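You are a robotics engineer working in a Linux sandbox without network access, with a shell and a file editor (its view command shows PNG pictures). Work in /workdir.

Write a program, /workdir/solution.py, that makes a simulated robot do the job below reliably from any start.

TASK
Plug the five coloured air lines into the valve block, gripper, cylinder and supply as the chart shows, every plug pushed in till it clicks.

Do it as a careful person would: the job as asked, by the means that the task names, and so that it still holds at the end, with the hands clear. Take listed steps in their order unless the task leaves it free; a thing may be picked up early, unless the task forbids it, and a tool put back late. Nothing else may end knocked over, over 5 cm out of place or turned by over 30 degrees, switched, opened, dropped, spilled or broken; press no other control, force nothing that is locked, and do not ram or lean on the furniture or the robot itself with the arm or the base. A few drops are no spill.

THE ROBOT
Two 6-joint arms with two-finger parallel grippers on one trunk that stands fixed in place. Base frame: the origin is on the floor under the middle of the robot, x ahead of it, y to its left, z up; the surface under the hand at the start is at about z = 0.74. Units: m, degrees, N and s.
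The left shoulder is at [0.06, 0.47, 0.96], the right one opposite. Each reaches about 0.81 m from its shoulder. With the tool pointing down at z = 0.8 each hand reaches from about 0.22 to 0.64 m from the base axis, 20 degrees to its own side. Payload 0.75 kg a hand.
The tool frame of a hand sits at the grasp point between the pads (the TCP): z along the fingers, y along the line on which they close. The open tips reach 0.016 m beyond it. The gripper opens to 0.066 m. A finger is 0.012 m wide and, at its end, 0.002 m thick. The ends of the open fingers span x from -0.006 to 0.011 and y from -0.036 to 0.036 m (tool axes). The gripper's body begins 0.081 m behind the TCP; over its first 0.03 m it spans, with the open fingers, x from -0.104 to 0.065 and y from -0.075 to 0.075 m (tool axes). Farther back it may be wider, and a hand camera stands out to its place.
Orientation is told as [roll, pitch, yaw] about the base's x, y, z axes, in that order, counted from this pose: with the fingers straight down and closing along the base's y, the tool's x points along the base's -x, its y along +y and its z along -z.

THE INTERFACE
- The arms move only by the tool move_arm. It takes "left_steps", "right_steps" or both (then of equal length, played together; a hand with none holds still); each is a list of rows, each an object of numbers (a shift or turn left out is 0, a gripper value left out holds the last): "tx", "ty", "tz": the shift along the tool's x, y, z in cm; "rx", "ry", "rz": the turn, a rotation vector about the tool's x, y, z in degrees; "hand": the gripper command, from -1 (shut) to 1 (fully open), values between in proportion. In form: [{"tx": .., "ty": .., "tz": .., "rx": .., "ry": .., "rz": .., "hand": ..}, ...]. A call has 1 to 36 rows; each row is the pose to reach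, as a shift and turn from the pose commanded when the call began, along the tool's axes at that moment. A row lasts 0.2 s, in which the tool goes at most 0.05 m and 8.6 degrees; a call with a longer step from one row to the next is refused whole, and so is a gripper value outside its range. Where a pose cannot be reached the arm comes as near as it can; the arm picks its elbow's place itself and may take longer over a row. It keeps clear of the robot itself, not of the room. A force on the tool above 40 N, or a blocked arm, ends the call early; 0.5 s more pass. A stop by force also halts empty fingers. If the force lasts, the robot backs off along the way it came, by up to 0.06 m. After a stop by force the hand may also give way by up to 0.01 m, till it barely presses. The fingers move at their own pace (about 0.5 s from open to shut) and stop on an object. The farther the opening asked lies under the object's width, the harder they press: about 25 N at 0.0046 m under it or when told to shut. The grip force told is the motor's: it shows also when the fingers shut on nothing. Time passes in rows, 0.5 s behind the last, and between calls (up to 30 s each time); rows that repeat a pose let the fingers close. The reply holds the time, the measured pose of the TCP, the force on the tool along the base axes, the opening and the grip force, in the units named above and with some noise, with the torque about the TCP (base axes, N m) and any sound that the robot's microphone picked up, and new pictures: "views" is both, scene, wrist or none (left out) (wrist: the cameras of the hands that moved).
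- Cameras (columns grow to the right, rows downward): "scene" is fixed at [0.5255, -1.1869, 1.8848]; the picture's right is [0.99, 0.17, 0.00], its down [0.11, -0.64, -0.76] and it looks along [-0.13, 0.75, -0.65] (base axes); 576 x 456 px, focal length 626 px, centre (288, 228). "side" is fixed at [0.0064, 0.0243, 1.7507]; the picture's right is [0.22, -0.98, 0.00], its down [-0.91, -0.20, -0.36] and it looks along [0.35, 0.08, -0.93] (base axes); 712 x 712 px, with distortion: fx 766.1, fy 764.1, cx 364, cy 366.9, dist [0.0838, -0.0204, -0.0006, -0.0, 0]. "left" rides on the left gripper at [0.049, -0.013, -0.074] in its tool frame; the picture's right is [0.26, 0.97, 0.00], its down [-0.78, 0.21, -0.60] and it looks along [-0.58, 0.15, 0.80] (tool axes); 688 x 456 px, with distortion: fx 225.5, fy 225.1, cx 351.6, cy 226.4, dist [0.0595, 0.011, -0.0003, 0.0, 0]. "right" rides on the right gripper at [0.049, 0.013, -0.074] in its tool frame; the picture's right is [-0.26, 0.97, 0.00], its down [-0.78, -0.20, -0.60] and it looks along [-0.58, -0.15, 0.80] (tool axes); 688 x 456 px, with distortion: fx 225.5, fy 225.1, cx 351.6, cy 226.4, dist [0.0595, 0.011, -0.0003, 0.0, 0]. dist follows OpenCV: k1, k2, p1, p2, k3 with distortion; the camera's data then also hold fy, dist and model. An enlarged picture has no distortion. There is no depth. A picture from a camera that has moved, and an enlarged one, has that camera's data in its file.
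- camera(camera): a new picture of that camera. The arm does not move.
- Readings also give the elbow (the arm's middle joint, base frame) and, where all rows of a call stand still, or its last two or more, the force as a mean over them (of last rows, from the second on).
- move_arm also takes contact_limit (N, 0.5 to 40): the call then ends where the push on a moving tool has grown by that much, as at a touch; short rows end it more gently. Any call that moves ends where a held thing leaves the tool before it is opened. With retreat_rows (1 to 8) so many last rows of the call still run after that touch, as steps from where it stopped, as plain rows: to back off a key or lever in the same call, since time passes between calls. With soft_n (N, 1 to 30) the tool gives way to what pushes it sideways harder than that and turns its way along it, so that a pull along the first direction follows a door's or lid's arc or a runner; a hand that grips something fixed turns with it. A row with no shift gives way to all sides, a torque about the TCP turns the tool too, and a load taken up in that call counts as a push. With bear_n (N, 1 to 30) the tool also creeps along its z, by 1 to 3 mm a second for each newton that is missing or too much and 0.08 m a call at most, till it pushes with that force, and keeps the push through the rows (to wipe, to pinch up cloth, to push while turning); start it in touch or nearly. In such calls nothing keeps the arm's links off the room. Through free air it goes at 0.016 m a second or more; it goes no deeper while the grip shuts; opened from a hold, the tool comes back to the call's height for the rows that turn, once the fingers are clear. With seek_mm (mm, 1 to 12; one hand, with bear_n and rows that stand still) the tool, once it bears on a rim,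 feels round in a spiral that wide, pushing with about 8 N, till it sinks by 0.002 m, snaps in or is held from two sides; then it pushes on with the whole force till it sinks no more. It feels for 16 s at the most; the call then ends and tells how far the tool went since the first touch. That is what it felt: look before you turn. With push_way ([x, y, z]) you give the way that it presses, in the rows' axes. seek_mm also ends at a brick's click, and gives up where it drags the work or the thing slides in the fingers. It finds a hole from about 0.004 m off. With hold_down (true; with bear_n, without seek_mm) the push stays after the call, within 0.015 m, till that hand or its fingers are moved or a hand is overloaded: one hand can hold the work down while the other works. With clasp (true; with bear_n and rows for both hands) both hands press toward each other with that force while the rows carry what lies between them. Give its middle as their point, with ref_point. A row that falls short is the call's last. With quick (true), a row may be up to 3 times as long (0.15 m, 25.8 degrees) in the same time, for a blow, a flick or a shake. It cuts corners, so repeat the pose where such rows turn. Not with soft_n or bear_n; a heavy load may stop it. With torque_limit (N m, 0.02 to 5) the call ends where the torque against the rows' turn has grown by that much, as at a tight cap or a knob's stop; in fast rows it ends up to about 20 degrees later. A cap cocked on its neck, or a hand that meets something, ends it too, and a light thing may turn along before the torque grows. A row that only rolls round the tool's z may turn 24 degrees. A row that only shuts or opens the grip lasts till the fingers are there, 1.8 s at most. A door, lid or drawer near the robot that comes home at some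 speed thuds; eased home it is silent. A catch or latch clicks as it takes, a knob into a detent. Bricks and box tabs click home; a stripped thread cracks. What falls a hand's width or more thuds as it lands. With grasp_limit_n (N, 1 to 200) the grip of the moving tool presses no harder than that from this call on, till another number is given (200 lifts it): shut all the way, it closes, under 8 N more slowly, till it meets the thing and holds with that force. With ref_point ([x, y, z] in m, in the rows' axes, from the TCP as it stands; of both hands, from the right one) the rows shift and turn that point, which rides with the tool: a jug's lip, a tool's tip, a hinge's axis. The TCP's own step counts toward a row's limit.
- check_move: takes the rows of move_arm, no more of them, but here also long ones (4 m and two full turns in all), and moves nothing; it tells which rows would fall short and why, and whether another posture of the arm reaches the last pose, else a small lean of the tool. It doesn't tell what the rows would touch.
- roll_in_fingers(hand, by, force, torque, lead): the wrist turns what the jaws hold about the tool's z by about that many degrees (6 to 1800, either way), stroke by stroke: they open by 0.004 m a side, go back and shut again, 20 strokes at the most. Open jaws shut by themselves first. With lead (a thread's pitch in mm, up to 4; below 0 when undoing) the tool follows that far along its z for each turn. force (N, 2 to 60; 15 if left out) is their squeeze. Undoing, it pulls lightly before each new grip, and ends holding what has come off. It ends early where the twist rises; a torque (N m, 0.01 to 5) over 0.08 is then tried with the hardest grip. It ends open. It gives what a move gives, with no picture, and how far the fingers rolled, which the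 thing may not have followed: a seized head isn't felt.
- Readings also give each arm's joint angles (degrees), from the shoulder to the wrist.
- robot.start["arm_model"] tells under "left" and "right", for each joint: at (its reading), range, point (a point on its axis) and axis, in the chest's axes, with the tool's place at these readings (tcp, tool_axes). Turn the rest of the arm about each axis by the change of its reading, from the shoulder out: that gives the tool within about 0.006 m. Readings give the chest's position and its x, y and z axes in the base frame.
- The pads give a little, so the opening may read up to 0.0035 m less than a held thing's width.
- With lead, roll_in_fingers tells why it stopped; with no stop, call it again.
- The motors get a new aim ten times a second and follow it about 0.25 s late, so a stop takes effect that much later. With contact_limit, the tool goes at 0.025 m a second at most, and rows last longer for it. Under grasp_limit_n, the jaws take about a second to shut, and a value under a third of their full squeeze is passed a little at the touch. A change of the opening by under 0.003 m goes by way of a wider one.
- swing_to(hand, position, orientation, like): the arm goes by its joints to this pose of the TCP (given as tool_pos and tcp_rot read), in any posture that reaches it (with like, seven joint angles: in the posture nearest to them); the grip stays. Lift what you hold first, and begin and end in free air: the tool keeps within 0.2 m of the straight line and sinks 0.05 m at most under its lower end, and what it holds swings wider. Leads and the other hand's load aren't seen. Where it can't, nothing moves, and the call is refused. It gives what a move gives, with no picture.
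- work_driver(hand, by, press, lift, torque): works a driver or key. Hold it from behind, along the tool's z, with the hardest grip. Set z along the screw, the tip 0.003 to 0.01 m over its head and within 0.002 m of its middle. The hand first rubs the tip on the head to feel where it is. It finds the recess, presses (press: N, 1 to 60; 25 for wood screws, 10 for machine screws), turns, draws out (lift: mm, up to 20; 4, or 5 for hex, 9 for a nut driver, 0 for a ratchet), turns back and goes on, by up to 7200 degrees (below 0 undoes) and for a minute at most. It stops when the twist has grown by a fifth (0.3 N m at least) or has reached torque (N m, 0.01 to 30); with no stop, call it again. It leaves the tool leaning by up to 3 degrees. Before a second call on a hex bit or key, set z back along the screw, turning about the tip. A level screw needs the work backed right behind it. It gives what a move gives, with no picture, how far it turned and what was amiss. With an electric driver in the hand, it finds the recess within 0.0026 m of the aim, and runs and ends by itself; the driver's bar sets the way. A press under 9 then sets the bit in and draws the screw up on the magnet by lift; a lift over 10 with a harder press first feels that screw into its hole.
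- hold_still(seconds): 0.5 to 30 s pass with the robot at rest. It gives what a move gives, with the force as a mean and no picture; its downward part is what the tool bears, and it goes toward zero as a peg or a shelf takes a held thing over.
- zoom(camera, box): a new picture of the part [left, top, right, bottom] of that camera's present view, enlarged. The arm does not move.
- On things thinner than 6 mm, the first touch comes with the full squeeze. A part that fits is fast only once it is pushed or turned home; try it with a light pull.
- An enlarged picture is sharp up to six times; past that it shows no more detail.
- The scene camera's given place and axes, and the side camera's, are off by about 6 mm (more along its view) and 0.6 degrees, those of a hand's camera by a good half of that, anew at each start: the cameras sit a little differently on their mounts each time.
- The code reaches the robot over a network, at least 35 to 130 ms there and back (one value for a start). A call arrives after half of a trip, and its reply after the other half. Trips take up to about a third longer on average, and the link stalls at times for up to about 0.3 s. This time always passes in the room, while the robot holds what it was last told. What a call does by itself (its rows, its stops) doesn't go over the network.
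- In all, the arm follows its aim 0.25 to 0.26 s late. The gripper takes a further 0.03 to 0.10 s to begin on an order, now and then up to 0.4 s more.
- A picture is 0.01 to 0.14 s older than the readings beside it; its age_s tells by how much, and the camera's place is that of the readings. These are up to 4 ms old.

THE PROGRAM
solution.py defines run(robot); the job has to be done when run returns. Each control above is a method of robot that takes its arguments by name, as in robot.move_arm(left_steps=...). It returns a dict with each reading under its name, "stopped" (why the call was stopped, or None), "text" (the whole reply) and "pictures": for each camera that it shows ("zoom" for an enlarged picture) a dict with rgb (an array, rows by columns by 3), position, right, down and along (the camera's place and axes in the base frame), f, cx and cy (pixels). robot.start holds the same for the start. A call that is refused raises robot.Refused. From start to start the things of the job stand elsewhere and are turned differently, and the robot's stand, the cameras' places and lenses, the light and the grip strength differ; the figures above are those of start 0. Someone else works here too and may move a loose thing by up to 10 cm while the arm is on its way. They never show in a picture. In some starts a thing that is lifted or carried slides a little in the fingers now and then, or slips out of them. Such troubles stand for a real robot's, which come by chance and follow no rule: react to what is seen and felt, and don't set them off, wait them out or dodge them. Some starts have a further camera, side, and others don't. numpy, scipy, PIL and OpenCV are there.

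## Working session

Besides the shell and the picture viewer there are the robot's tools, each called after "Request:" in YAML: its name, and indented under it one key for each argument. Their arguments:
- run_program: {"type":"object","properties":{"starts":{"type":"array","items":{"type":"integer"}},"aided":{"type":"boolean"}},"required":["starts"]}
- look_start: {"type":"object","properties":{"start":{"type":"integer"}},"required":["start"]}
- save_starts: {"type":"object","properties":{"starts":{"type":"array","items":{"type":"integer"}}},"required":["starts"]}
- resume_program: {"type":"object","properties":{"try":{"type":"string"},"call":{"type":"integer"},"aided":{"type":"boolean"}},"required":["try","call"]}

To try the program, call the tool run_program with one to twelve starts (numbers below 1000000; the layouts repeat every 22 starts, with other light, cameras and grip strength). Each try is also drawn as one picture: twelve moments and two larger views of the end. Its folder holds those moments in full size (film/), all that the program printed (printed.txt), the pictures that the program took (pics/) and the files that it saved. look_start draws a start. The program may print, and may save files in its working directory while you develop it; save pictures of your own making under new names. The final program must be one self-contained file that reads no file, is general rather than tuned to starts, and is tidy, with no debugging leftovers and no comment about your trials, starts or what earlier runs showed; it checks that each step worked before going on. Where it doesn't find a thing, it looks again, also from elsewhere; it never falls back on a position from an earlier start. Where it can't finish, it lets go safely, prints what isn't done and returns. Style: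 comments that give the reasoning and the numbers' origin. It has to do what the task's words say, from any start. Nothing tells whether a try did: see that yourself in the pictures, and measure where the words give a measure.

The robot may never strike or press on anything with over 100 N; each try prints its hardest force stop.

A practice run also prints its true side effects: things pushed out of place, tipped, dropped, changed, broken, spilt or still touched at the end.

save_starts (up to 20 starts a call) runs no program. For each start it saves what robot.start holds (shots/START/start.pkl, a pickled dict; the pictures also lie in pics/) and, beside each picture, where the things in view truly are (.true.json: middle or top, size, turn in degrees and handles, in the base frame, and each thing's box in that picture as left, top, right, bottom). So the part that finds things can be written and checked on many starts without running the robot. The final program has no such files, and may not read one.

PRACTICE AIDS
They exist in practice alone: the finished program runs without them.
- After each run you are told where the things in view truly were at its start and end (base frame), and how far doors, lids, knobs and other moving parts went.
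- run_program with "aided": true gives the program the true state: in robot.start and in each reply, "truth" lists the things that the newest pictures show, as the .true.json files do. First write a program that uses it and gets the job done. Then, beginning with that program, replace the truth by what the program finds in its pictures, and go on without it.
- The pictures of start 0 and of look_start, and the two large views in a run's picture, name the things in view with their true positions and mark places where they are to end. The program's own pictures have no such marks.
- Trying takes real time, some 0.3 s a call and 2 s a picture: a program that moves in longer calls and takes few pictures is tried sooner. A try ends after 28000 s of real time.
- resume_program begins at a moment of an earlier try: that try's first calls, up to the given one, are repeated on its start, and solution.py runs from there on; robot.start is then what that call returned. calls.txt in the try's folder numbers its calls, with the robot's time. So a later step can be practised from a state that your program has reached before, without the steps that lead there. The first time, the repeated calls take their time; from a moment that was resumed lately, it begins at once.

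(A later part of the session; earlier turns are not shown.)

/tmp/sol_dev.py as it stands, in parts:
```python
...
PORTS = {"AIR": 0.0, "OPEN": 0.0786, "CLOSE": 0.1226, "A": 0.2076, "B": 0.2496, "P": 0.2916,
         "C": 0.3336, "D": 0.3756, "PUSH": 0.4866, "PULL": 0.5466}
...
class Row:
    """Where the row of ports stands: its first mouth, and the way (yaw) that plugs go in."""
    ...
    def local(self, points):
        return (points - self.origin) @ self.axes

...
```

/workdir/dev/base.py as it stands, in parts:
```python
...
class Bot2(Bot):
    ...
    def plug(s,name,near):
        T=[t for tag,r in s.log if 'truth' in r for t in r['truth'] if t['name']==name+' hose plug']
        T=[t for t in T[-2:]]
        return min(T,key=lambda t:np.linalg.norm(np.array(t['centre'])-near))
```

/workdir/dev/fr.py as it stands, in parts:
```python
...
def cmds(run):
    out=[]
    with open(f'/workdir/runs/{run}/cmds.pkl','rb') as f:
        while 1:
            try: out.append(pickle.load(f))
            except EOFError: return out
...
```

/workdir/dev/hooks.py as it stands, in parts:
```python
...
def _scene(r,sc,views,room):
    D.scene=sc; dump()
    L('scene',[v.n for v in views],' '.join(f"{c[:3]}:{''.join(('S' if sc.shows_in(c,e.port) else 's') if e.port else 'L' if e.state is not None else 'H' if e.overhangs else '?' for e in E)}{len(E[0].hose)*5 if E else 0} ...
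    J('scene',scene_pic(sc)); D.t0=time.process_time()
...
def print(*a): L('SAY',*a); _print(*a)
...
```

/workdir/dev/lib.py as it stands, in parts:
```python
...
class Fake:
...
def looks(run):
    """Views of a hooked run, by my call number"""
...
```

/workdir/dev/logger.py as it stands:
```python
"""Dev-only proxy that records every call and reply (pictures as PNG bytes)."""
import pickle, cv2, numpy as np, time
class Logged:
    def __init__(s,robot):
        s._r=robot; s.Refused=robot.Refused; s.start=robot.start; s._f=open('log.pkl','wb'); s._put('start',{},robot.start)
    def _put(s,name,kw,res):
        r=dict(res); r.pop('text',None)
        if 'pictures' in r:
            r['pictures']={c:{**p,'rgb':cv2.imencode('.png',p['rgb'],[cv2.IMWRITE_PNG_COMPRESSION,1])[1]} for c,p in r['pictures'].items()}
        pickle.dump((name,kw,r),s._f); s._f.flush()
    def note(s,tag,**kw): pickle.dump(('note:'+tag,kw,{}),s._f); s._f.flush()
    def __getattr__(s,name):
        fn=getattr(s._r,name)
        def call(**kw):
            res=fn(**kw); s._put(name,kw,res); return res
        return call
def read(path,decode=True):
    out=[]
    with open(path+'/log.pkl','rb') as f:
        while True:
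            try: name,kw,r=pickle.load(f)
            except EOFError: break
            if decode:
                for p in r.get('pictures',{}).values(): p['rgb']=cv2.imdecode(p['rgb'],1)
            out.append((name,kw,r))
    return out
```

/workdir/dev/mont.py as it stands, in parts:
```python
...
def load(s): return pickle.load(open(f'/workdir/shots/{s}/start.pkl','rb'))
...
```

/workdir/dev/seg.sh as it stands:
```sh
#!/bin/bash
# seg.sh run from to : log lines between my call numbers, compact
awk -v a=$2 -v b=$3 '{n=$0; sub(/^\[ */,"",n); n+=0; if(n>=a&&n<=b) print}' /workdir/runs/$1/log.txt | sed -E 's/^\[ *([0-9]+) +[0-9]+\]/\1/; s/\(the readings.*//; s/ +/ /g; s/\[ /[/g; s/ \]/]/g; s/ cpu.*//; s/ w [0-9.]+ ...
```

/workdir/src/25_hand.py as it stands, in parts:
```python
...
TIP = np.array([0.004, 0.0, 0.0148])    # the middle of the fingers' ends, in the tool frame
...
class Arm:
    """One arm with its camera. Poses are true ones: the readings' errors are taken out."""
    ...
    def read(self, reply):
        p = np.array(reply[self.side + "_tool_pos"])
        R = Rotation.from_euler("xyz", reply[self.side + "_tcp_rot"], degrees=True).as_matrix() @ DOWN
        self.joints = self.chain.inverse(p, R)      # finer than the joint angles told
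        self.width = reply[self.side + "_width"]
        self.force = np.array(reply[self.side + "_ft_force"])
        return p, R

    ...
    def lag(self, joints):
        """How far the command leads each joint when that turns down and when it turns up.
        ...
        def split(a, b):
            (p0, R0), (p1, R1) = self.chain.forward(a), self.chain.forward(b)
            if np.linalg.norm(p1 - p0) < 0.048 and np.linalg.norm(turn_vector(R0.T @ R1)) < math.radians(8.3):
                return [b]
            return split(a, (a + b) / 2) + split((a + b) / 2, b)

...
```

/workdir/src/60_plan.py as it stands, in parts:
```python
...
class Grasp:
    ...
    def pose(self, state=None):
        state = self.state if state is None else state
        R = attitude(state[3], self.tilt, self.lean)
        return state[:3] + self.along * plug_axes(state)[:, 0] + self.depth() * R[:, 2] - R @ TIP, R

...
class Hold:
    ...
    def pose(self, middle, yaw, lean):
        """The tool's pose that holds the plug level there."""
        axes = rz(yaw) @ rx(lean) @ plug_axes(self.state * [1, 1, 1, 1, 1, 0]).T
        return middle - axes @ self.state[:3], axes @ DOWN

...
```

View /workdir/v/a.png

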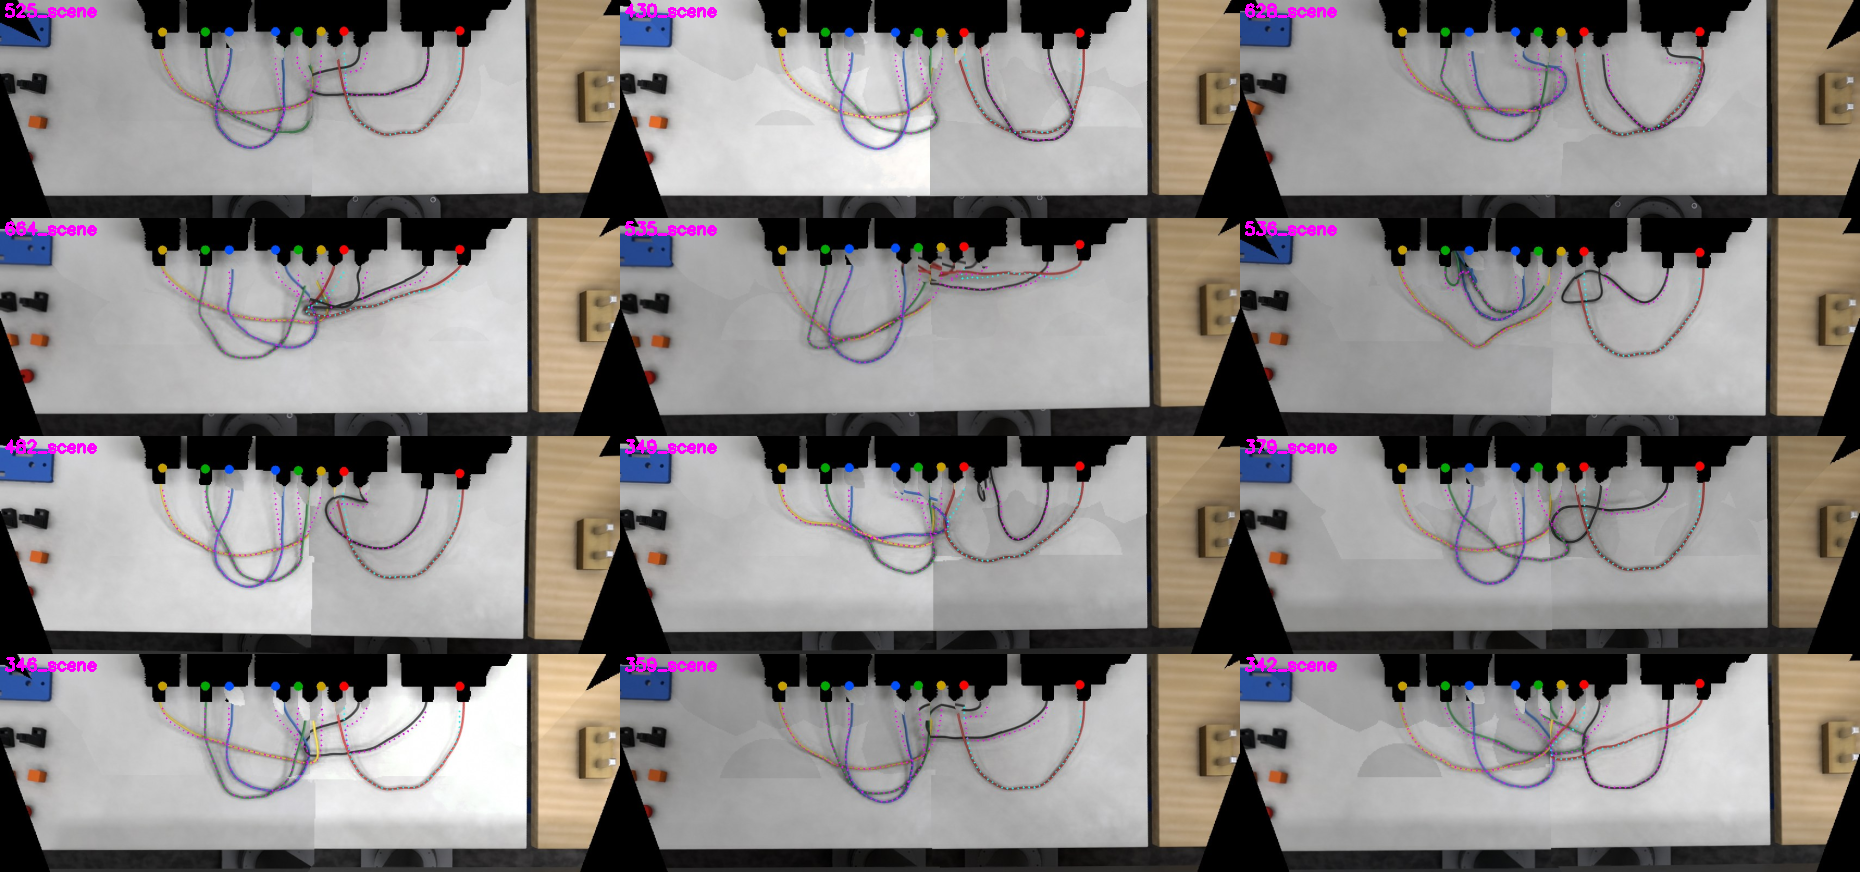

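```bash
cd /workdir/dev; python3 - <<'E'
import glob,re,cv2,numpy as np
best={}
for d in sorted(glob.glob('/workdir/runs/0*_start*')):
    s=int(d.split('start')[1])%22; f=sorted(glob.glob(d+'/dbg/*_scene.jpg'))
    if f and int(f[0].split('/')[-1][:3])in range(40,60): best[s]=f[0]
print(sorted(best))
ims=[]
for s in sorted(best):
    im=cv2.imread(best[s]); im=cv2.resize(im,(620,int(620*im.shape[0]/im.shape[1])),interpolation=cv2.INTER_AREA)[:200,40:560].copy(); cv2.putText(im,str(s),(60,60),0,0.8,(200,0,200),2); ims.append(cv2.resize(im,(520,200)))
ims+=[ims[0]*0]*(-len(ims)%4)
cv2.imwrite('../v/a.png',np.vstack([np.hstack(ims[i:i+4]) for i in range(0,len(ims),4)]))
E
```

```text
[0, 1, 2, 3, 4, 5, 6, 7, 9, 10, 11, 12, 13, 14, 15, 16, 17, 18, 19, 20, 21]
```

View /workdir/v/a.png

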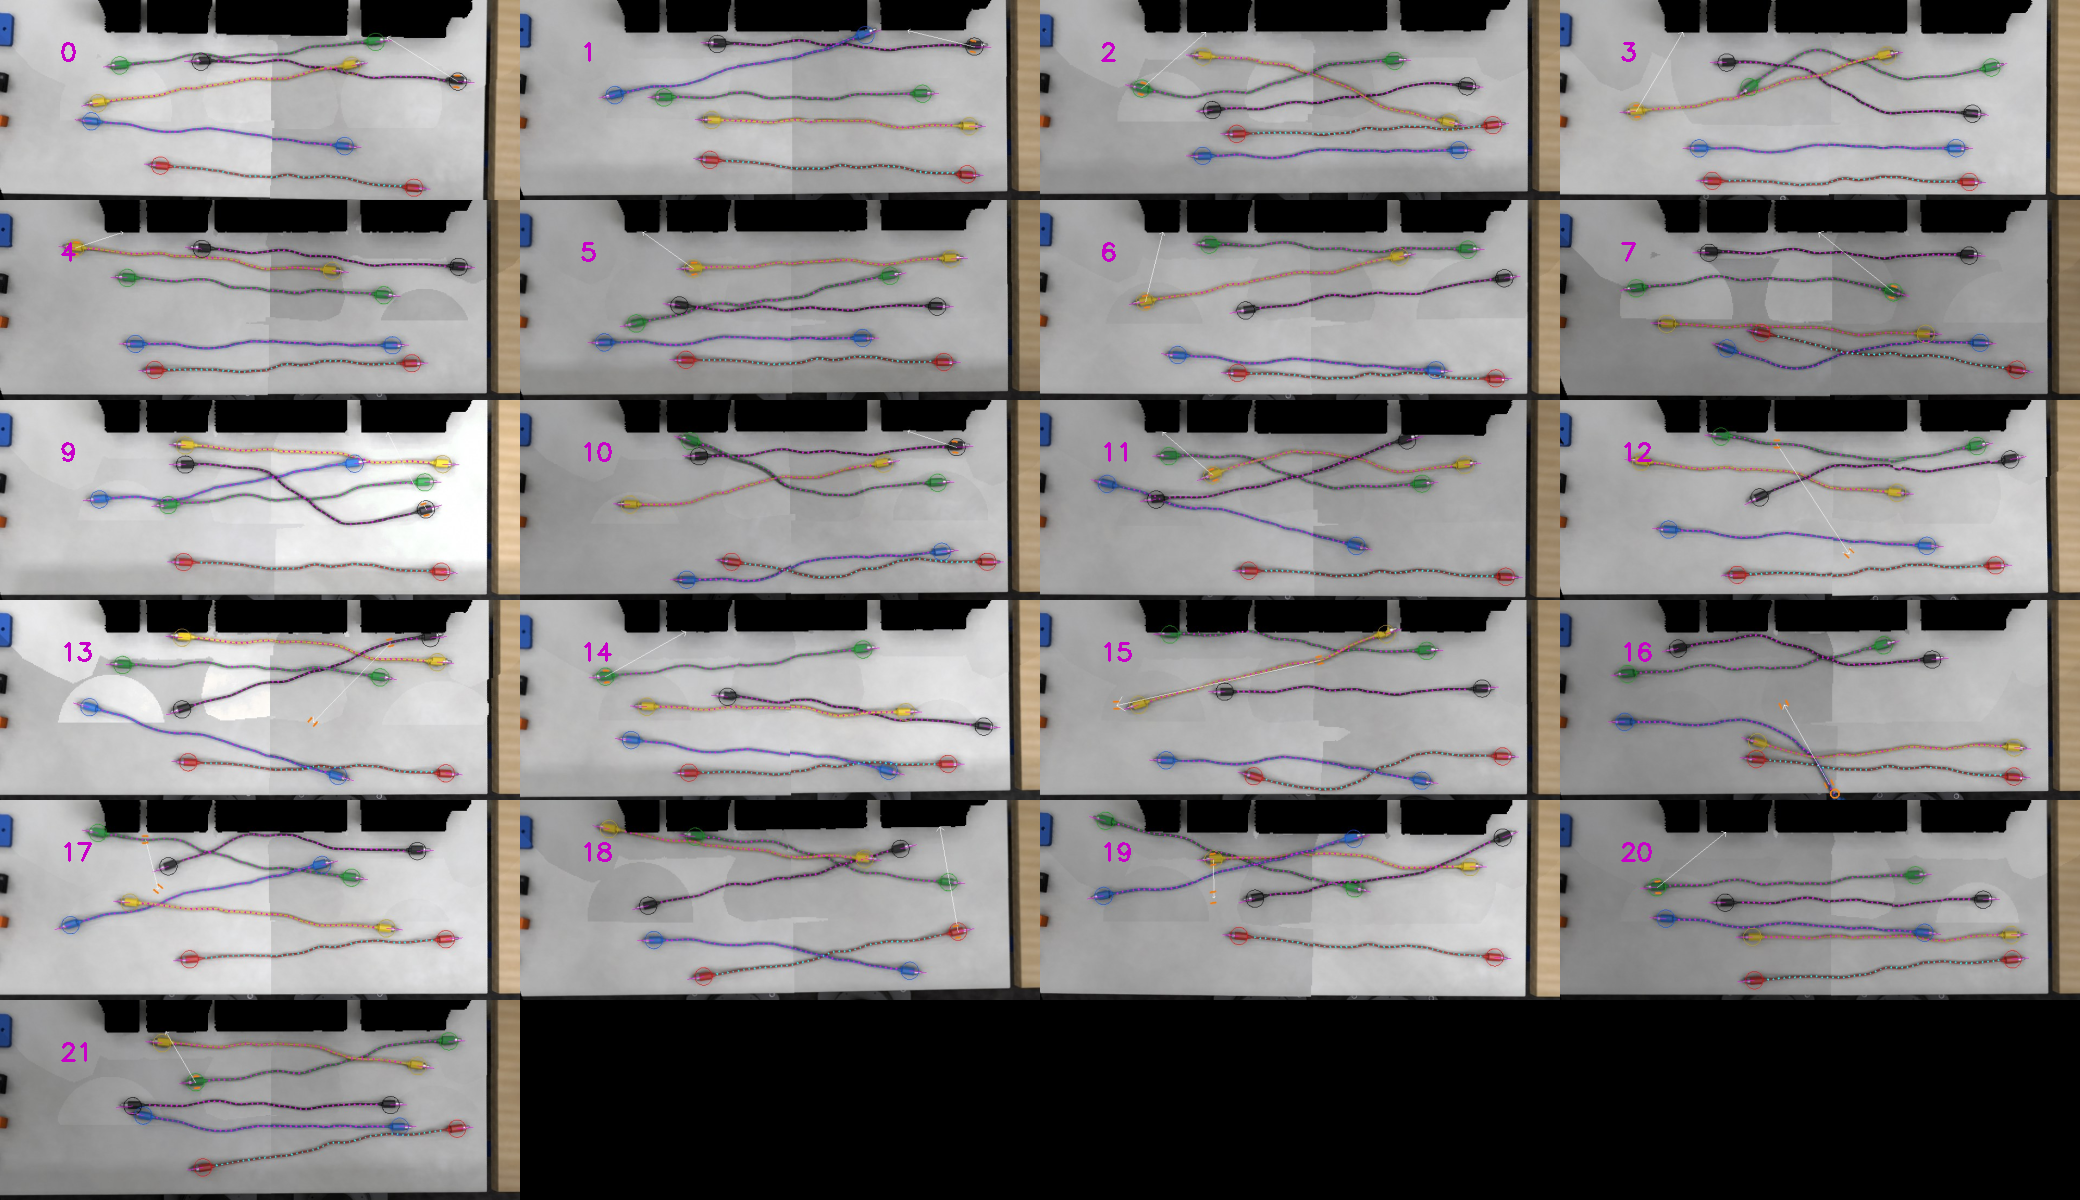

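```bash
cd /workdir; dev/seg.sh 027_start40 503 560 | cut -c1-170 | grep -v settle; for a in "027_start39 44 56" "027_start39 67 80" "027_start39 91 103" "027_start40 76 85" "027_start41 272 285" "027_start41 296 310" "027_start41 321 336" "027_start34 390 400"; do echo "= $a"; dev/seg.sh $a | grep -E "hose moved|grip 0|settle|grip 14" | cut -c1-120; done
```

```text
503 scene [496, 498, 501, 503] yel:SS435 gre:SL430 blu:SS435 red:SS435 bla:SS435
503 MOVE green plug left [-116.8 -418.] -75 t/l [36. 10.] w/a [22. -3.] -> B
504 grip 24.00 -> 24.30 tip z 336.25 F [1.8 -1.6 3.2]
506 hover like 0.98 share 0.85 moved [2.7 -3.1 -1.1] [0.4 -1. -0.7] vs truth [2.7 5.4 -2.1]
509 grip 0.00 -> 14.10 tip z 7.43 F [-6.3 9.1 5.6]
511 hold share 0.84 [-1.9 0.3 -16.2] [-0.2 35.4 22.1] vs truth [1.1 7.5 -0.]
514 hold share 0.86 [-2.2 0.5 -15.8] [-0.3 34.5 21.7] vs truth [-0.4 9.8 -1.2]
514 port B fit 0.96 [-0.7 0.9 -0.5]
516 push from [-4.5 -0.5 -0.3] [0.1 0.2 -0.]
517 at [0.2 1.1 -0.9] F [-10.1 11.5 3.3]
518 at [4.9 2.4 -0.] F [-13. 9.7 3.5]
519 at [8.1 1.2 -0.4] F [-18.5 13.8 3.9]
520 at [9.1 1.3 -0.3] F [-21.6 13.1 3.7]
521 at [10. 1.8 -0.5] F [-21.2 9.1 2.]
522 at [11.8 2.4 -0.3] F [-20.7 7.7 0.1]
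523 heard snap
523 at [13.5 2.5 -0.1] F [-18. 0.1 0.3]
524 at [13.3 0.9 0.1] F [2.1 -4.8 -3.1]
524 pushed True
525 grip 24.00 -> 23.90 tip z 39.78 F [6.6 -9.5 -1.7]
535 scene [528, 530, 533, 535] yel:SS430 gre:SS430 blu:SS435 red:SS255 bla:SS305
538 seat AIR share 0.90 port 0.96 (np.float64(-0.0), [1.0, 0.0, -0.0], [-1.9, -0.1, 0.0]) truth x 539.00
540 seat OPEN share 0.90 port 0.97 (np.float64(-0.7), [1.0, 0.0, -0.0], [-1.5, 0.3, 0.0]) truth x 539.00
542 seat CLOSE share 0.91 port 0.97 (np.float64(-0.3), [1.0, 0.0, 21.0], [-1.7, -0.0, 0.0]) truth x 539.00
544 seat A share 0.91 port 0.97 (np.float64(-0.6), [1.0, 0.0, -0.0], [-1.3, 1.1, 0.0]) truth x 539.00
546 seat B share 0.90 port 0.97 (np.float64(-1.1), [2.0, 0.0, 22.0], [-0.2, 0.5, 0.0]) truth x 539.00
548 seat P share 0.97 port 0.94 (np.float64(-0.3), [0.0, -0.0, 23.0], [-0.4, 1.5, 0.0]) truth x 539.00
551 seat C share 0.88 port 0.94 (np.float64(0.3), [-0.0, -0.0, 21.0], [1.3, -0.3, 0.0]) truth x 538.00
553 seat D share 0.48 port 0.96 (np.float64(1.1), [1.0, 0.0, -0.0], [0.0, -0.5, 0.0]) truth x 537.00
555 seat PUSH share 0.74 port 0.96 (np.float64(-0.8), [1.0, 0.0, -0.0], [-0.2, -0.7, 0.0]) truth x 539.00
557 seat PULL share 0.90 port 0.95 (np.float64(0.2), [-1.0, -0.0, 1.0], [-0.2, -0.7, 0.0]) truth x 539.00
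558 SAY All ten plugs have clicked in and are seen to be home.
558 end; real 1425.14
= 027_start39 44 56
47 hose moved [-1.3 0. 0.] -2.00
49 settle [0.4 -0.1 -1.] F [-0.6 0.4 2.4]
53 settle [2.1 -0.6 3.] F [-3.8 2.6 0.8]
54 grip 0.00 -> 0.20 tip z 5.25 F [-4.9 4.1 0.1]
55 grip 14.00 -> 14.10 tip z 5.47 F [-3.6 2.7 0.1]
= 027_start39 67 80
71 hose moved [-0.5 0.1 0.] 0.00
72 settle [-0.4 -1. -1.2] F [-10.8 8.7 4.8]
76 settle [0.7 -1.4 1.9] F [5.1 -5.2 8.2]
77 grip 0.00 -> 1.80 tip z 4.32 F [-1. 0.3 8.9]
78 grip 0.00 -> 3.30 tip z 4.22 F [0.9 -2.3 7.9]
= 027_start39 91 103
95 hose moved [0. 0. 0.] 0.00
96 settle [1.9 -0.1 -1.8] F [-9.7 5.4 4.6]
100 settle [1.7 0.1 2.1] F [1.8 -1.2 -1.1]
101 grip 0.00 -> 0.30 tip z 5.68 F [-2.7 1.8 -0.2]
102 grip 14.00 -> 14.10 tip z 6.00 F [2.4 -2. 0.8]
= 027_start40 76 85
79 hose moved [1.5 -0.1 0.] 0.00
80 settle [1.2 0.8 0.5] F [-11.2 11.5 4.9]
82 settle [2.6 -1.5 4.6] F [-10.5 12.3 2.]
83 grip 0.00 -> 0.10 tip z 6.74 F [-0.6 1. 1.5]
84 grip 14.00 -> 14.00 tip z 6.97 F [3.3 -2.7 1.5]
= 027_start41 272 285
276 hose moved [0.2 0. 0.] 6.00
277 settle [1.3 0.2 -0.9] F [-12.4 12.7 4.5]
282 settle [1.3 0.2 3.9] F [0.3 -1.5 2.9]
283 grip 0.00 -> 0.00 tip z 7.37 F [-12.7 11.8 2.2]
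284 grip 14.00 -> 14.00 tip z 7.45 F [-9.2 9. 1.2]
= 027_start41 296 310
300 hose moved [1.7 0.2 0.] 0.00
303 settle [1.2 1.9 1.] F [0.2 -0.3 -5.8]
307 settle [2.2 -0.7 3.7] F [9.7 -8.2 8.6]
308 grip 0.00 -> 0.00 tip z 5.78 F [-8. 7.8 11.9]
309 grip 14.00 -> 13.30 tip z 6.64 F [12.6 -10.8 11.5]
= 027_start41 321 336
325 hose moved [-1. -0.2 0.] 0.00
328 settle [0.5 1.1 1.6] F [4.4 -3.8 -7.]
332 settle [0.4 -1.4 1.6] F [12.6 -14.6 4.6]
333 grip 0.00 -> 2.10 tip z 3.64 F [5.4 -7.4 4.3]
334 grip 0.00 -> 3.50 tip z 3.61 F [5.2 -6.3 5.]
= 027_start34 390 400
394 hose moved [1.7 -2.7 0.] -4.00
395 settle [1.8 -0.5 -0.8] F [-8.5 10.3 3.1]
397 settle [1. 0.1 2.3] F [-7.1 7.3 -0.2]
398 grip 0.00 -> 0.90 tip z 3.56 F [0. -1. -0.4]
399 grip 14.00 -> 14.50 tip z 6.28 F [-8.8 10.1 1.3]
```

```bash
cd /workdir/dev; cat > t_cmd.py <<'E'
from lib import *
run,a,b=sys.argv[1],int(sys.argv[2]),int(sys.argv[3])
n=max(int(os.path.basename(f)[:3]) for f in glob.glob(f'/workdir/runs/{run}/dbg/*_state.pkl') if int(os.path.basename(f)[:3])<=a)
S=pickle.load(open(f'/workdir/runs/{run}/dbg/{n:03d}_state.pkl','rb')); fk=Fake(pickle.load(open('/workdir/shots/0/start.pkl','rb'))); A={}
for dd in S['arms']:
    x=Arm(fk,dd['side']); x.__dict__.update(dd); A[x.side]=x
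row=Row(*S['row'])
with open(f'/workdir/runs/{run}/cmds.pkl','rb') as f:
    while True:
        try: c=pickle.load(f)
        except EOFError: break
        if a<=c['n']<=b:
            arm=A[c['side']]; tip=lambda j:(lambda p,R:row.local(p+R@TIP)*1e3)(*arm.pose(j))
            d,u=arm.lag(c['j']); lead=c['aim']-c['j']
            print(c['n'],'tip',np.round(tip(c['j']),1),'aim',np.round(tip(c['aim']),1),'lead/band',np.round((lead-(d+u)/2)/((u-d)/2),1),'F',np.round(c['F']),'w',round(c['width']*1e3,1))
E
python3 t_cmd.py 027_start39 49 55; echo; python3 t_cmd.py 027_start41 277 284; echo;  python3 t_cmd.py 027_start40 80 84;  echo;  python3 t_cmd.py 027_start34 395 399; grep -h -A12 "hose moved" ../runs/02[2-7]*/log.txt | grep -E "grip 0.00" | awk '{print $(NF-7), $(NF-4)}' | head -0; python3 - <<'E'
import glob,re
for f in sorted(glob.glob('/workdir/runs/02[2-7]*/log.txt')):
    L=open(f).read().splitlines()
    for i,l in enumerate(L):
        if 'MOVE' in l and ' hose ' in l:
            tl=re.search(r't/l \[(.*?)\]',l).group(1).split(); b=re.search(r'(left|right) \[ *(\S+)',l).group(2)
            g=[m for m in L[i:i+9] if 'grip 0.00' in m]
            if g: m=re.search(r'-> (\S+) tip z (\S+)',g[0]); print(f"{int(float(tl[0]))}/{abs(int(float(tl[1])))} b{-float(b):.0f} w{float(m.group(1)):.1f} z{float(m.group(2)):.1f}",end=' | ')
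E
```

```text
49 tip [-21.2 -43.1  16. ] aim [-24.1 -38.4  10.8] lead/band [-2.2  0.8  0.8  1.3  0.4 -1.6] F [-1.  0.  2.] w 14.4
50 tip [-13.5 -41.9   5. ] aim [-11.8 -40.6   0.9] lead/band [-1.   1.4 -1.1 -1.5  0.1  0.5] F [-12.   5.   7.] w 14.5
51 tip [-13.3 -42.1   4.9] aim [-15.2 -42.4  -1. ] lead/band [ 1.4  1.4 -0.4 -1.1  0.4 -0.2] F [-10.   7.   8.] w 14.3
52 tip [-13.2 -42.1   4.7] aim [-21.  -40.8  -6.8] lead/band [ 1.2  1.5  1.7  0.9 -1.8  0.4] F [ 0. -1. 12.] w 14.4
53 tip [-13.3 -42.4   5.2] aim [-12.1 -42.7   7.7] lead/band [-0.3  0.1  0.  -0.1 -0.3 -1.9] F [-4.  3.  1.] w 14.4
54 tip [-13.5 -43.3   5.4] aim [-12.1 -42.7   7.7] lead/band [-1.1  0.1  0.2 -0.  -0.7 -1.3] F [-5.  4.  0.] w 0.2
55 tip [-13.3 -43.3   5.6] aim [-12.1 -42.7   7.7] lead/band [-1.4  0.1  0.2  1.  -0.8 -3.6] F [-4.  3.  0.] w 14.1

277 tip [ -40.3 -324.3   17.4] aim [ -40.8 -326.8   16.7] lead/band [ 0.7  0.6  0.3  2.  -2.3 -1. ] F [-12.  13.   4.] w 14.1
278 tip [ -34.4 -331.4    8.1] aim [ -37.  -332.9    2.4] lead/band [ 1.1  1.2 -0.5  1.7 -0.3 -1.1] F [-14.  14.   7.] w 14.2
279 tip [ -35.3 -331.4    7.1] aim [ -44.3 -327.6   -6.3] lead/band [1.7 1.3 1.1 0.6 2.9 1.2] F [ 13. -11.   8.] w 13.3
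280 tip [ -36.  -330.4    6.7] aim [ -46.2 -325.    -9.8] lead/band [ 2.   1.6  1.4 -0.9  3.4 -0.1] F [-2.  0.  9.] w 13.1
281 tip [ -37.  -329.5    7. ] aim [ -48.1 -324.1  -12.8] lead/band [ 2.5  1.8  1.9 -0.9  1.8  0.4] F [ 0. -0. 10.] w 13.2
282 tip [ -36.6 -329.4    7.5] aim [ -35.8 -330.7   12.2] lead/band [ 0.5  0.   0.  -0.8  0.   1.5] F [ 0. -2.  3.] w 13.9
283 tip [ -36.6 -328.9    7.4] aim [ -35.8 -330.7   12.2] lead/band [ 0.5  0.   0.2 -0.2 -0.7  1.7] F [-13.  12.   2.] w 0.0
284 tip [ -36.9 -329.2    7.5] aim [ -35.8 -330.7   12.2] lead/band [ 0.7 -0.   0.4 -1.6 -1.1  3. ] F [-9.  9.  1.] w 14.0

80 tip [ -23.6 -229.8   17.6] aim [ -22.1 -230.9   15.5] lead/band [-0.2  1.1 -1.1 -0.4 -0.6 -0.7] F [-11.  12.   5.] w 14.2
81 tip [ -17.1 -230.4    4.9] aim [ -16.3 -230.2    0.6] lead/band [-0.5  1.2 -0.8 -0.1 -0.6  0.3] F [-13.  13.   9.] w 14.4
82 tip [ -16.2 -231.4    6.9] aim [ -15.9 -231.6    9.8] lead/band [ 0.  -0.3  1.8 -1.1 -2.5  1. ] F [-10.  12.   2.] w 14.1
83 tip [ -15.7 -231.2    7. ] aim [ -15.9 -231.6    9.8] lead/band [ 0.2 -0.2  1.8 -0.7 -2.2  0.8] F [-1.  1.  2.] w 0.1
84 tip [ -14.8 -230.9    7.2] aim [ -15.9 -231.6    9.8] lead/band [ 0.2 -0.3  1.9  0.6 -2.3 -1.7] F [ 3. -3.  2.] w 14.0

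395 tip [-137.  -298.7   16.4] aim [-136.3 -300.3   16. ] lead/band [-0.4  0.7 -0.5  1.3 -0.8 -2.3] F [-8. 10.  3.] w 13.6
396 tip [-136.9 -297.4    2.5] aim [-140.2 -294.8   -5.5] lead/band [ 0.4  1.1  1.1  0.6 -1.2 -0.1] F [ 2. -5.  9.] w 13.1
397 tip [-136.6 -297.3    3.6] aim [-135.9 -298.7    6.7] lead/band [-0.1  0.   0.4  0.5 -0.9  0.9] F [-7.  7. -0.] w 13.6
398 tip [-135.8 -298.2    3.9] aim [-135.9 -298.7    6.7] lead/band [-0.2 -0.   0.7  0.9 -0.6  0.7] F [ 0. -1. -0.] w 0.9
399 tip [-135.5 -298.6    6.6] aim [-135.9 -298.7    6.7] lead/band [ 0.   0.1  1.5  0.3 -2.6  0.8] F [-9. 10.  1.] w 14.5
20/0 b34 w3.4 z3.6 | 20/12 b30 w3.8 z5.1 | 5/0 b-17 w11.6 z11.0 | 5/0 b263 w4.8 z1.7 | 5/0 b248 w5.9 z1.8 | 5/0 b218 w7.0 z2.0 | 5/0 b188 w0.8 z2.1 | 5/22 b173 w2.9 z4.3 | 5/22 b88 w3.7 z3.2 | 5/12 b23 w2.9 z5.0 | 20/12 b36 w2.3 z3.7 | 20/0 b64 w2.7 z3.2 | 20/12 b49 w3.7 z4.4 | 5/22 b13 w2.5 z4.5 | 5/22 b31 w2.2 z4.6 | 5/0 b155 w2.6 z1.4 | 5/0 b156 w2.2 z2.3 | 5/0 b287 w2.1 z3.8 | 5/0 b286 w2.1 z3.5 | 5/12 b94 w3.3 z5.0 | 5/0 b295 w2.3 z4.2 | 5/0 b154 w2.2 z1.6 | 5/0 b290 w2.0 z4.1 | 5/0 b266 w0.8 z5.6 | 5/0 b252 w0.9 z4.0 | 5/0 b239 w1.4 z5.7 | 5/0 b143 w2.6 z2.3 | 5/0 b288 w1.8 z4.8 | 5/0 b216 w1.9 z2.1 | 5/0 b290 w2.2 z3.2 | 5/0 b85 w1.9 z2.5 | 20/22 b14 w2.1 z6.2 | 5/0 b282 w1.6 z0.8 | 5/0 b55 w1.8 z2.2 | 20/0 b67 w1.8 z3.6 | 5/12 b23 w2.8 z4.8 | 5/0 b139 w0.9 z3.6 | 5/0 b163 w2.4 z1.9 | 5/0 b157 w2.5 z2.1 | 5/22 b19 w3.3 z6.2 | 5/22 b12 w2.7 z5.9 | 5/12 b136 w3.2 z4.5 | 5/12 b53 w2.0 z6.0 | 5/0 b171 w3.1 z1.3 | 20/22 b17 w2.6 z7.2 | 5/0 b122 w2.5 z1.9 | 5/12 b108 w3.0 z4.6 | 5/0 b175 w1.7 z2.6 | 5/0 b115 w3.3 z4.1 | 5/12 b128 w1.9 z2.6 | 5/0 b122 w2.6 z4.2 | 5/22 b14 w0.2 z5.2 | 20/22 b15 w1.8 z4.3 | 20/22 b14 w0.3 z5.7 | 5/22 b14 w2.7 z5.2 | 5/12 b99 w2.5 z3.8 |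 5/22 b20 w0.1 z6.7 | 5/22 b22 w2.9 z2.7 | 5/0 b150 w2.9 z2.3 | 5/0 b188 w2.9 z2.9 | 5/12 b76 w1.9 z1.5 | 20/12 b38 w0.0 z7.4 | 20/12 b34 w0.0 z5.8 | 20/22 b33 w2.1 z3.6 | 5/12 b57 w2.2 z1.8 | 20/12 b56 w2.8 z3.4 | 
```

```bash
cd /workdir/dev; cat > t_shove.py <<'E'
from lib import *
import re
def rod(plug,start,goal,lo,hi):
    p=plug.copy()
    for t in np.linspace(0,1,30):
        h=start+t*(goal-start); l=p-h; d=np.linalg.norm(l); p=h+l/d*np.clip(d,lo,hi)
    return p
out=[]
for f in sorted(glob.glob('/workdir/runs/02[2-7]*/log.txt')):
    run=f.split('/')[-2]; L=open(f).read().splitlines(); LK=looks(run)
    S=[(i,int(l[1:].split()[0]),eval(l[l.index('scene [')+6:l.index(']',l.index('scene ['))+1])) for i,l in enumerate(L) if ' scene [' in l]
    if not S: continue
    row=Row(*pickle.load(open(f'/workdir/runs/{run}/dbg/{S[0][1]:03d}_state.pkl','rb'))['row'])
    def plugs(ns,c):
        P=[]
        for n in ns:
            for t in LK[n]['truth'] if n in LK else []:
                q=row.local(np.array(t['centre']))
                if t['name'].startswith(c) and all(np.linalg.norm(q[:2]-p[:2])>0.005 for p in P): P.append(q)
        return P
    for (i,n,ns),(j,m,ms) in zip(S,S[1:]):
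        mv=re.search(r'MOVE (\w+) (\w+) \w+ \[(.*?)\].*-> (.*) cpu',L[i+1])
        if not mv or any('SAY' in l for l in L[i:j]): continue
        c,kind,st,goal=mv.groups(); st=np.array(st.split(),float)/1e3
        g=np.array([-0.0135,-PORTS[goal]]) if goal in PORTS else np.array(goal.strip('[]').split(),float)/1e3
        A,B=plugs(ns,c),plugs(ms,c)
        if len(A)!=2 or len(B)!=2 or max(a[2] for a in A)>0.03: continue
        A.sort(key=lambda a:a[1]);B.sort(key=lambda a:a[1]); k=int(np.argmax([np.linalg.norm(a[:2]-st) for a in A]))
        o,o2=A[k][:2],B[k][:2]; d=np.linalg.norm(o-st); sl=d-np.linalg.norm(o-g)
        pr=rod(o,st,g,d-(0.05 if goal in PORTS else 0.02),max(d,0.478 if kind=='plug' else d))
        out.append((sl,f"{run[-7:]} {n} {c[:3]} {kind} {'port' if goal in PORTS else 'lay '} slack {sl*1e3:4.0f} moved {np.round((o2-o)*1e3)} pred {np.round((pr-o)*1e3)} ends {np.round(o2*1e3)}"))
for s,t in sorted(out)[::-1]:
    if s>0.05: print(t)
E
python3 t_shove.py
```

```text
Traceback (most recent call last):
  File "/workdir/dev/t_shove.py", line 10, in <module>
    run=f.split('/')[-2]; L=open(f).read().splitlines(); LK=looks(run)
                                                            ~~~~~^^^^^
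  File "/workdir/dev/lib.py", line 34, in looks
    with open(d+'/looks.pkl','rb') as f:
         ~~~~^^^^^^^^^^^^^^^^^^^^^
FileNotFoundError: [Errno 2] No such file or directory: '/workdir/runs/025_start34/looks.pkl'
```

```bash
cd /workdir/dev; sed -i "s#'/workdir/runs/02\[2-7\]\*/log.txt'#'/workdir/runs/02[2347]*/log.txt'#" t_shove.py; python3 t_shove.py
```

```text
start40 160 gre plug port slack  321 moved [-7.  7.] pred [ 48. 267.] ends [ -10. -100.]
start37 44 yel hose lay  slack  299 moved [-107.  362.] pred [-105.  346.] ends [-246.  405.]
start31 163 yel plug port slack  297 moved [22. 74.] pred [  6. 248.] ends [ -4. -41.]
start35 110 yel plug port slack  290 moved [-19.  39.] pred [ 14. 240.] ends [-33. -69.]
start35 211 bla plug port slack  283 moved [ -8. -47.] pred [  42. -231.] ends [ -22. -611.]
start41 275 yel plug port slack  275 moved [0. 0.] pred [ -5. 226.] ends [ -48. -100.]
start41 189 blu plug port slack  245 moved [  2. -56.] pred [  27. -194.] ends [  -9. -407.]
start42 228 yel plug port slack  233 moved [10. 93.] pred [-58. 190.] ends [-182.  -36.]
start41 124 bla plug port slack  233 moved [  2. -22.] pred [  33. -181.] ends [ -10. -637.]
start35 151 yel plug port slack  230 moved [ 1. 81.] pred [-78. 168.] ends [-168.  -43.]
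start60 418 yel plug port slack  230 moved [34. 39.] pred [ 20. 186.] ends [-40. -31.]
start39 105 blu plug port slack  229 moved [ 10. -57.] pred [  13. -181.] ends [ -46. -424.]
start37 69 yel hose lay  slack  229 moved [  46. -227.] pred [  20. -212.] ends [ -67. -274.]
start41 104 bla plug port slack  218 moved [65. -9.] pred [  25. -167.] ends [  59. -635.]
start37 117 gre hose lay  slack  203 moved [-45. -99.] pred [ -33. -184.] ends [-199. -611.]
start43 111 yel plug port slack  200 moved [6. 4.] pred [ 13. 150.] ends [-18. -72.]
start39 267 yel plug port slack  195 moved [-8. 36.] pred [-19. 148.] ends [-135.   -8.]
start38 44 gre plug port slack  184 moved [  8. -20.] pred [   1. -134.] ends [ -25. -392.]
start41 44 gre plug port slack  184 moved [ -6. -13.] pred [ -39. -128.] ends [-111. -368.]
start60 69 gre plug port slack  179 moved [ -0. -45.] pred [   0. -129.] ends [ -36. -414.]
start39 44 gre plug port slack  179 moved [-8. 15.] pred [ 15. 128.] ends [-7. 56.]
start23 222 blu plug port slack  173 moved [  1. -14.] pred [  14. -122.] ends [  -8. -441.]
start31 102 blu plug port slack  167 moved [-1. -8.] pred [  -2. -118.] ends [ -61. -435.]
start35 44 bla hose lay  slack  162 moved [-15.  67.] pred [-24. 143.] ends [-163.  -42.]
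start37 404 gre hose lay  slack  153 moved [ 5. 27.] pred [ -1. 133.] ends [-191. -284.]
start34 132 gre plug lay  slack  152 moved [0. 0.] pred [-26. 131.] ends [-134. -209.]
start36 44 gre plug port slack  151 moved [ 12. -41.] pred [   2. -101.] ends [ -16. -451.]
start27 256 blu plug port slack  137 moved [  4. -47.] pred [-26. -86.] ends [-197. -450.]
start36 105 bla plug port slack  131 moved [15. 23.] pred [-7. 82.] ends [ -90. -136.]
start41 64 blu plug port slack  130 moved [-5. 32.] pred [-23.  76.] ends [-131.  142.]
start22 44 bla plug port slack  130 moved [-5.  9.] pred [-4. 80.] ends [ -61. -129.]
start23 44 bla plug port slack  123 moved [ 2. -0.] pred [-1. 73.] ends [ -24. -139.]
start22 335 blu plug port slack  123 moved [ 11. -41.] pred [-26. -70.] ends [-190. -452.]
start42 44 gre plug port slack  121 moved [  6. -38.] pred [ -7. -71.] ends [ -70. -467.]
start39 164 blu plug port slack  121 moved [-5. -9.] pred [-11. -71.] ends [-121. -471.]
start40 194 blu plug port slack  117 moved [-23. -55.] pred [-16. -68.] ends [-205. -461.]
start34 44 bla plug port slack  107 moved [-4. 24.] pred [-14.  56.] ends [-123. -115.]
start42 290 blu plug port slack  107 moved [ -5. -21.] pred [-19. -54.] ends [-199. -467.]
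start35 141 blu plug port slack  102 moved [ -3. -46.] pred [-28. -45.] ends [-271. -443.]
start35 221 blu plug port slack  102 moved [ -6. -47.] pred [-28. -44.] ends [-276. -444.]
start39 373 bla plug port slack  100 moved [-22.  12.] pred [-17.  47.] ends [-169. -130.]
start60 44 blu hose lay  slack   97 moved [-4. 10.] pred [ 8. 78.] ends [-172.  116.]
start36 283 blu plug port slack   96 moved [ 1. -1.] pred [-14. -45.] ends [-196. -455.]
start41 212 gre plug port slack   95 moved [-3.  2.] pred [ 6. 45.] ends [  9. 115.]
start34 152 bla plug port slack   94 moved [-2.  1.] pred [-18.  41.] ends [-182. -157.]
start37 201 red plug port slack   94 moved [ 11. -35.] pred [-13. -45.] ends [-223. -661.]
start27 107 gre plug port slack   93 moved [  6. -19.] pred [ -3. -44.] ends [ -79. -473.]
start37 490 bla hose lay  slack   93 moved [21. 65.] pred [ 7. 73.] ends [-93. -39.]
start37 379 gre hose lay  slack   92 moved [ -7. -71.] pred [ -3. -75.] ends [-209. -685.]
start32 44 bla plug port slack   89 moved [0. 4.] pred [-3. 39.] ends [ -49. -100.]
start37 265 yel plug port slack   89 moved [0. 0.] pred [-11. -37.] ends [-156. -358.]
start37 131 bla plug port slack   87 moved [ 0. 16.] pred [-7. 36.] ends [-115.  -99.]
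start22 104 gre plug port slack   84 moved [  4. -15.] pred [  1. -34.] ends [  -2. -473.]
start34 320 blu plug port slack   76 moved [-10. -32.] pred [-12. -23.] ends [-260. -473.]
start35 93 gre plug port slack   75 moved [  1. -27.] pred [ -6. -25.] ends [-119. -482.]
start31 44 bla plug port slack   75 moved [-1.  5.] pred [-2. 25.] ends [ -63. -110.]
start34 471 blu plug port slack   75 moved [ -4. -27.] pred [-12. -22.] ends [-255. -472.]
start35 44 gre plug port slack   74 moved [-2. -5.] pred [ -4. -23.] ends [ -89. -479.]
start39 600 gre plug port slack   69 moved [ -2. -10.] pred [ -9. -16.] ends [-213. -423.]
start34 69 yel plug port slack   67 moved [ -3. -10.] pred [ -4. -16.] ends [-121. -406.]
start37 314 gre plug port slack   65 moved [3. 4.] pred [ -1. -15.] ends [ -38. -485.]
start37 251 blu plug port slack   63 moved [ 2. -0.] pred [ -4. -13.] ends [-208. -478.]
start34 248 yel plug port slack   63 moved [ -1. -10.] pred [ -3. -12.] ends [-133. -403.]
start41 428 yel hose lay  slack   62 moved [ 78. 145.] pred [ 10. -51.] ends [ -14. -399.]
start37 44 yel plug port slack   62 moved [-16.  26.] pred [  1. -12.] ends [ -24. -387.]
start34 44 gre hose lay  slack   61 moved [ 20. -33.] pred [ 11. -44.] ends [ -10. -573.]
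start40 96 gre hose lay  slack   57 moved [  4. -31.] pred [  1. -45.] ends [-103. -599.]
start40 263 yel hose lay  slack   54 moved [-11. -15.] pred [13. 32.] ends [10. 33.]
start42 101 bla plug port slack   51 moved [ -0. -11.] pred [-0.  1.] ends [-127.  -90.]
```

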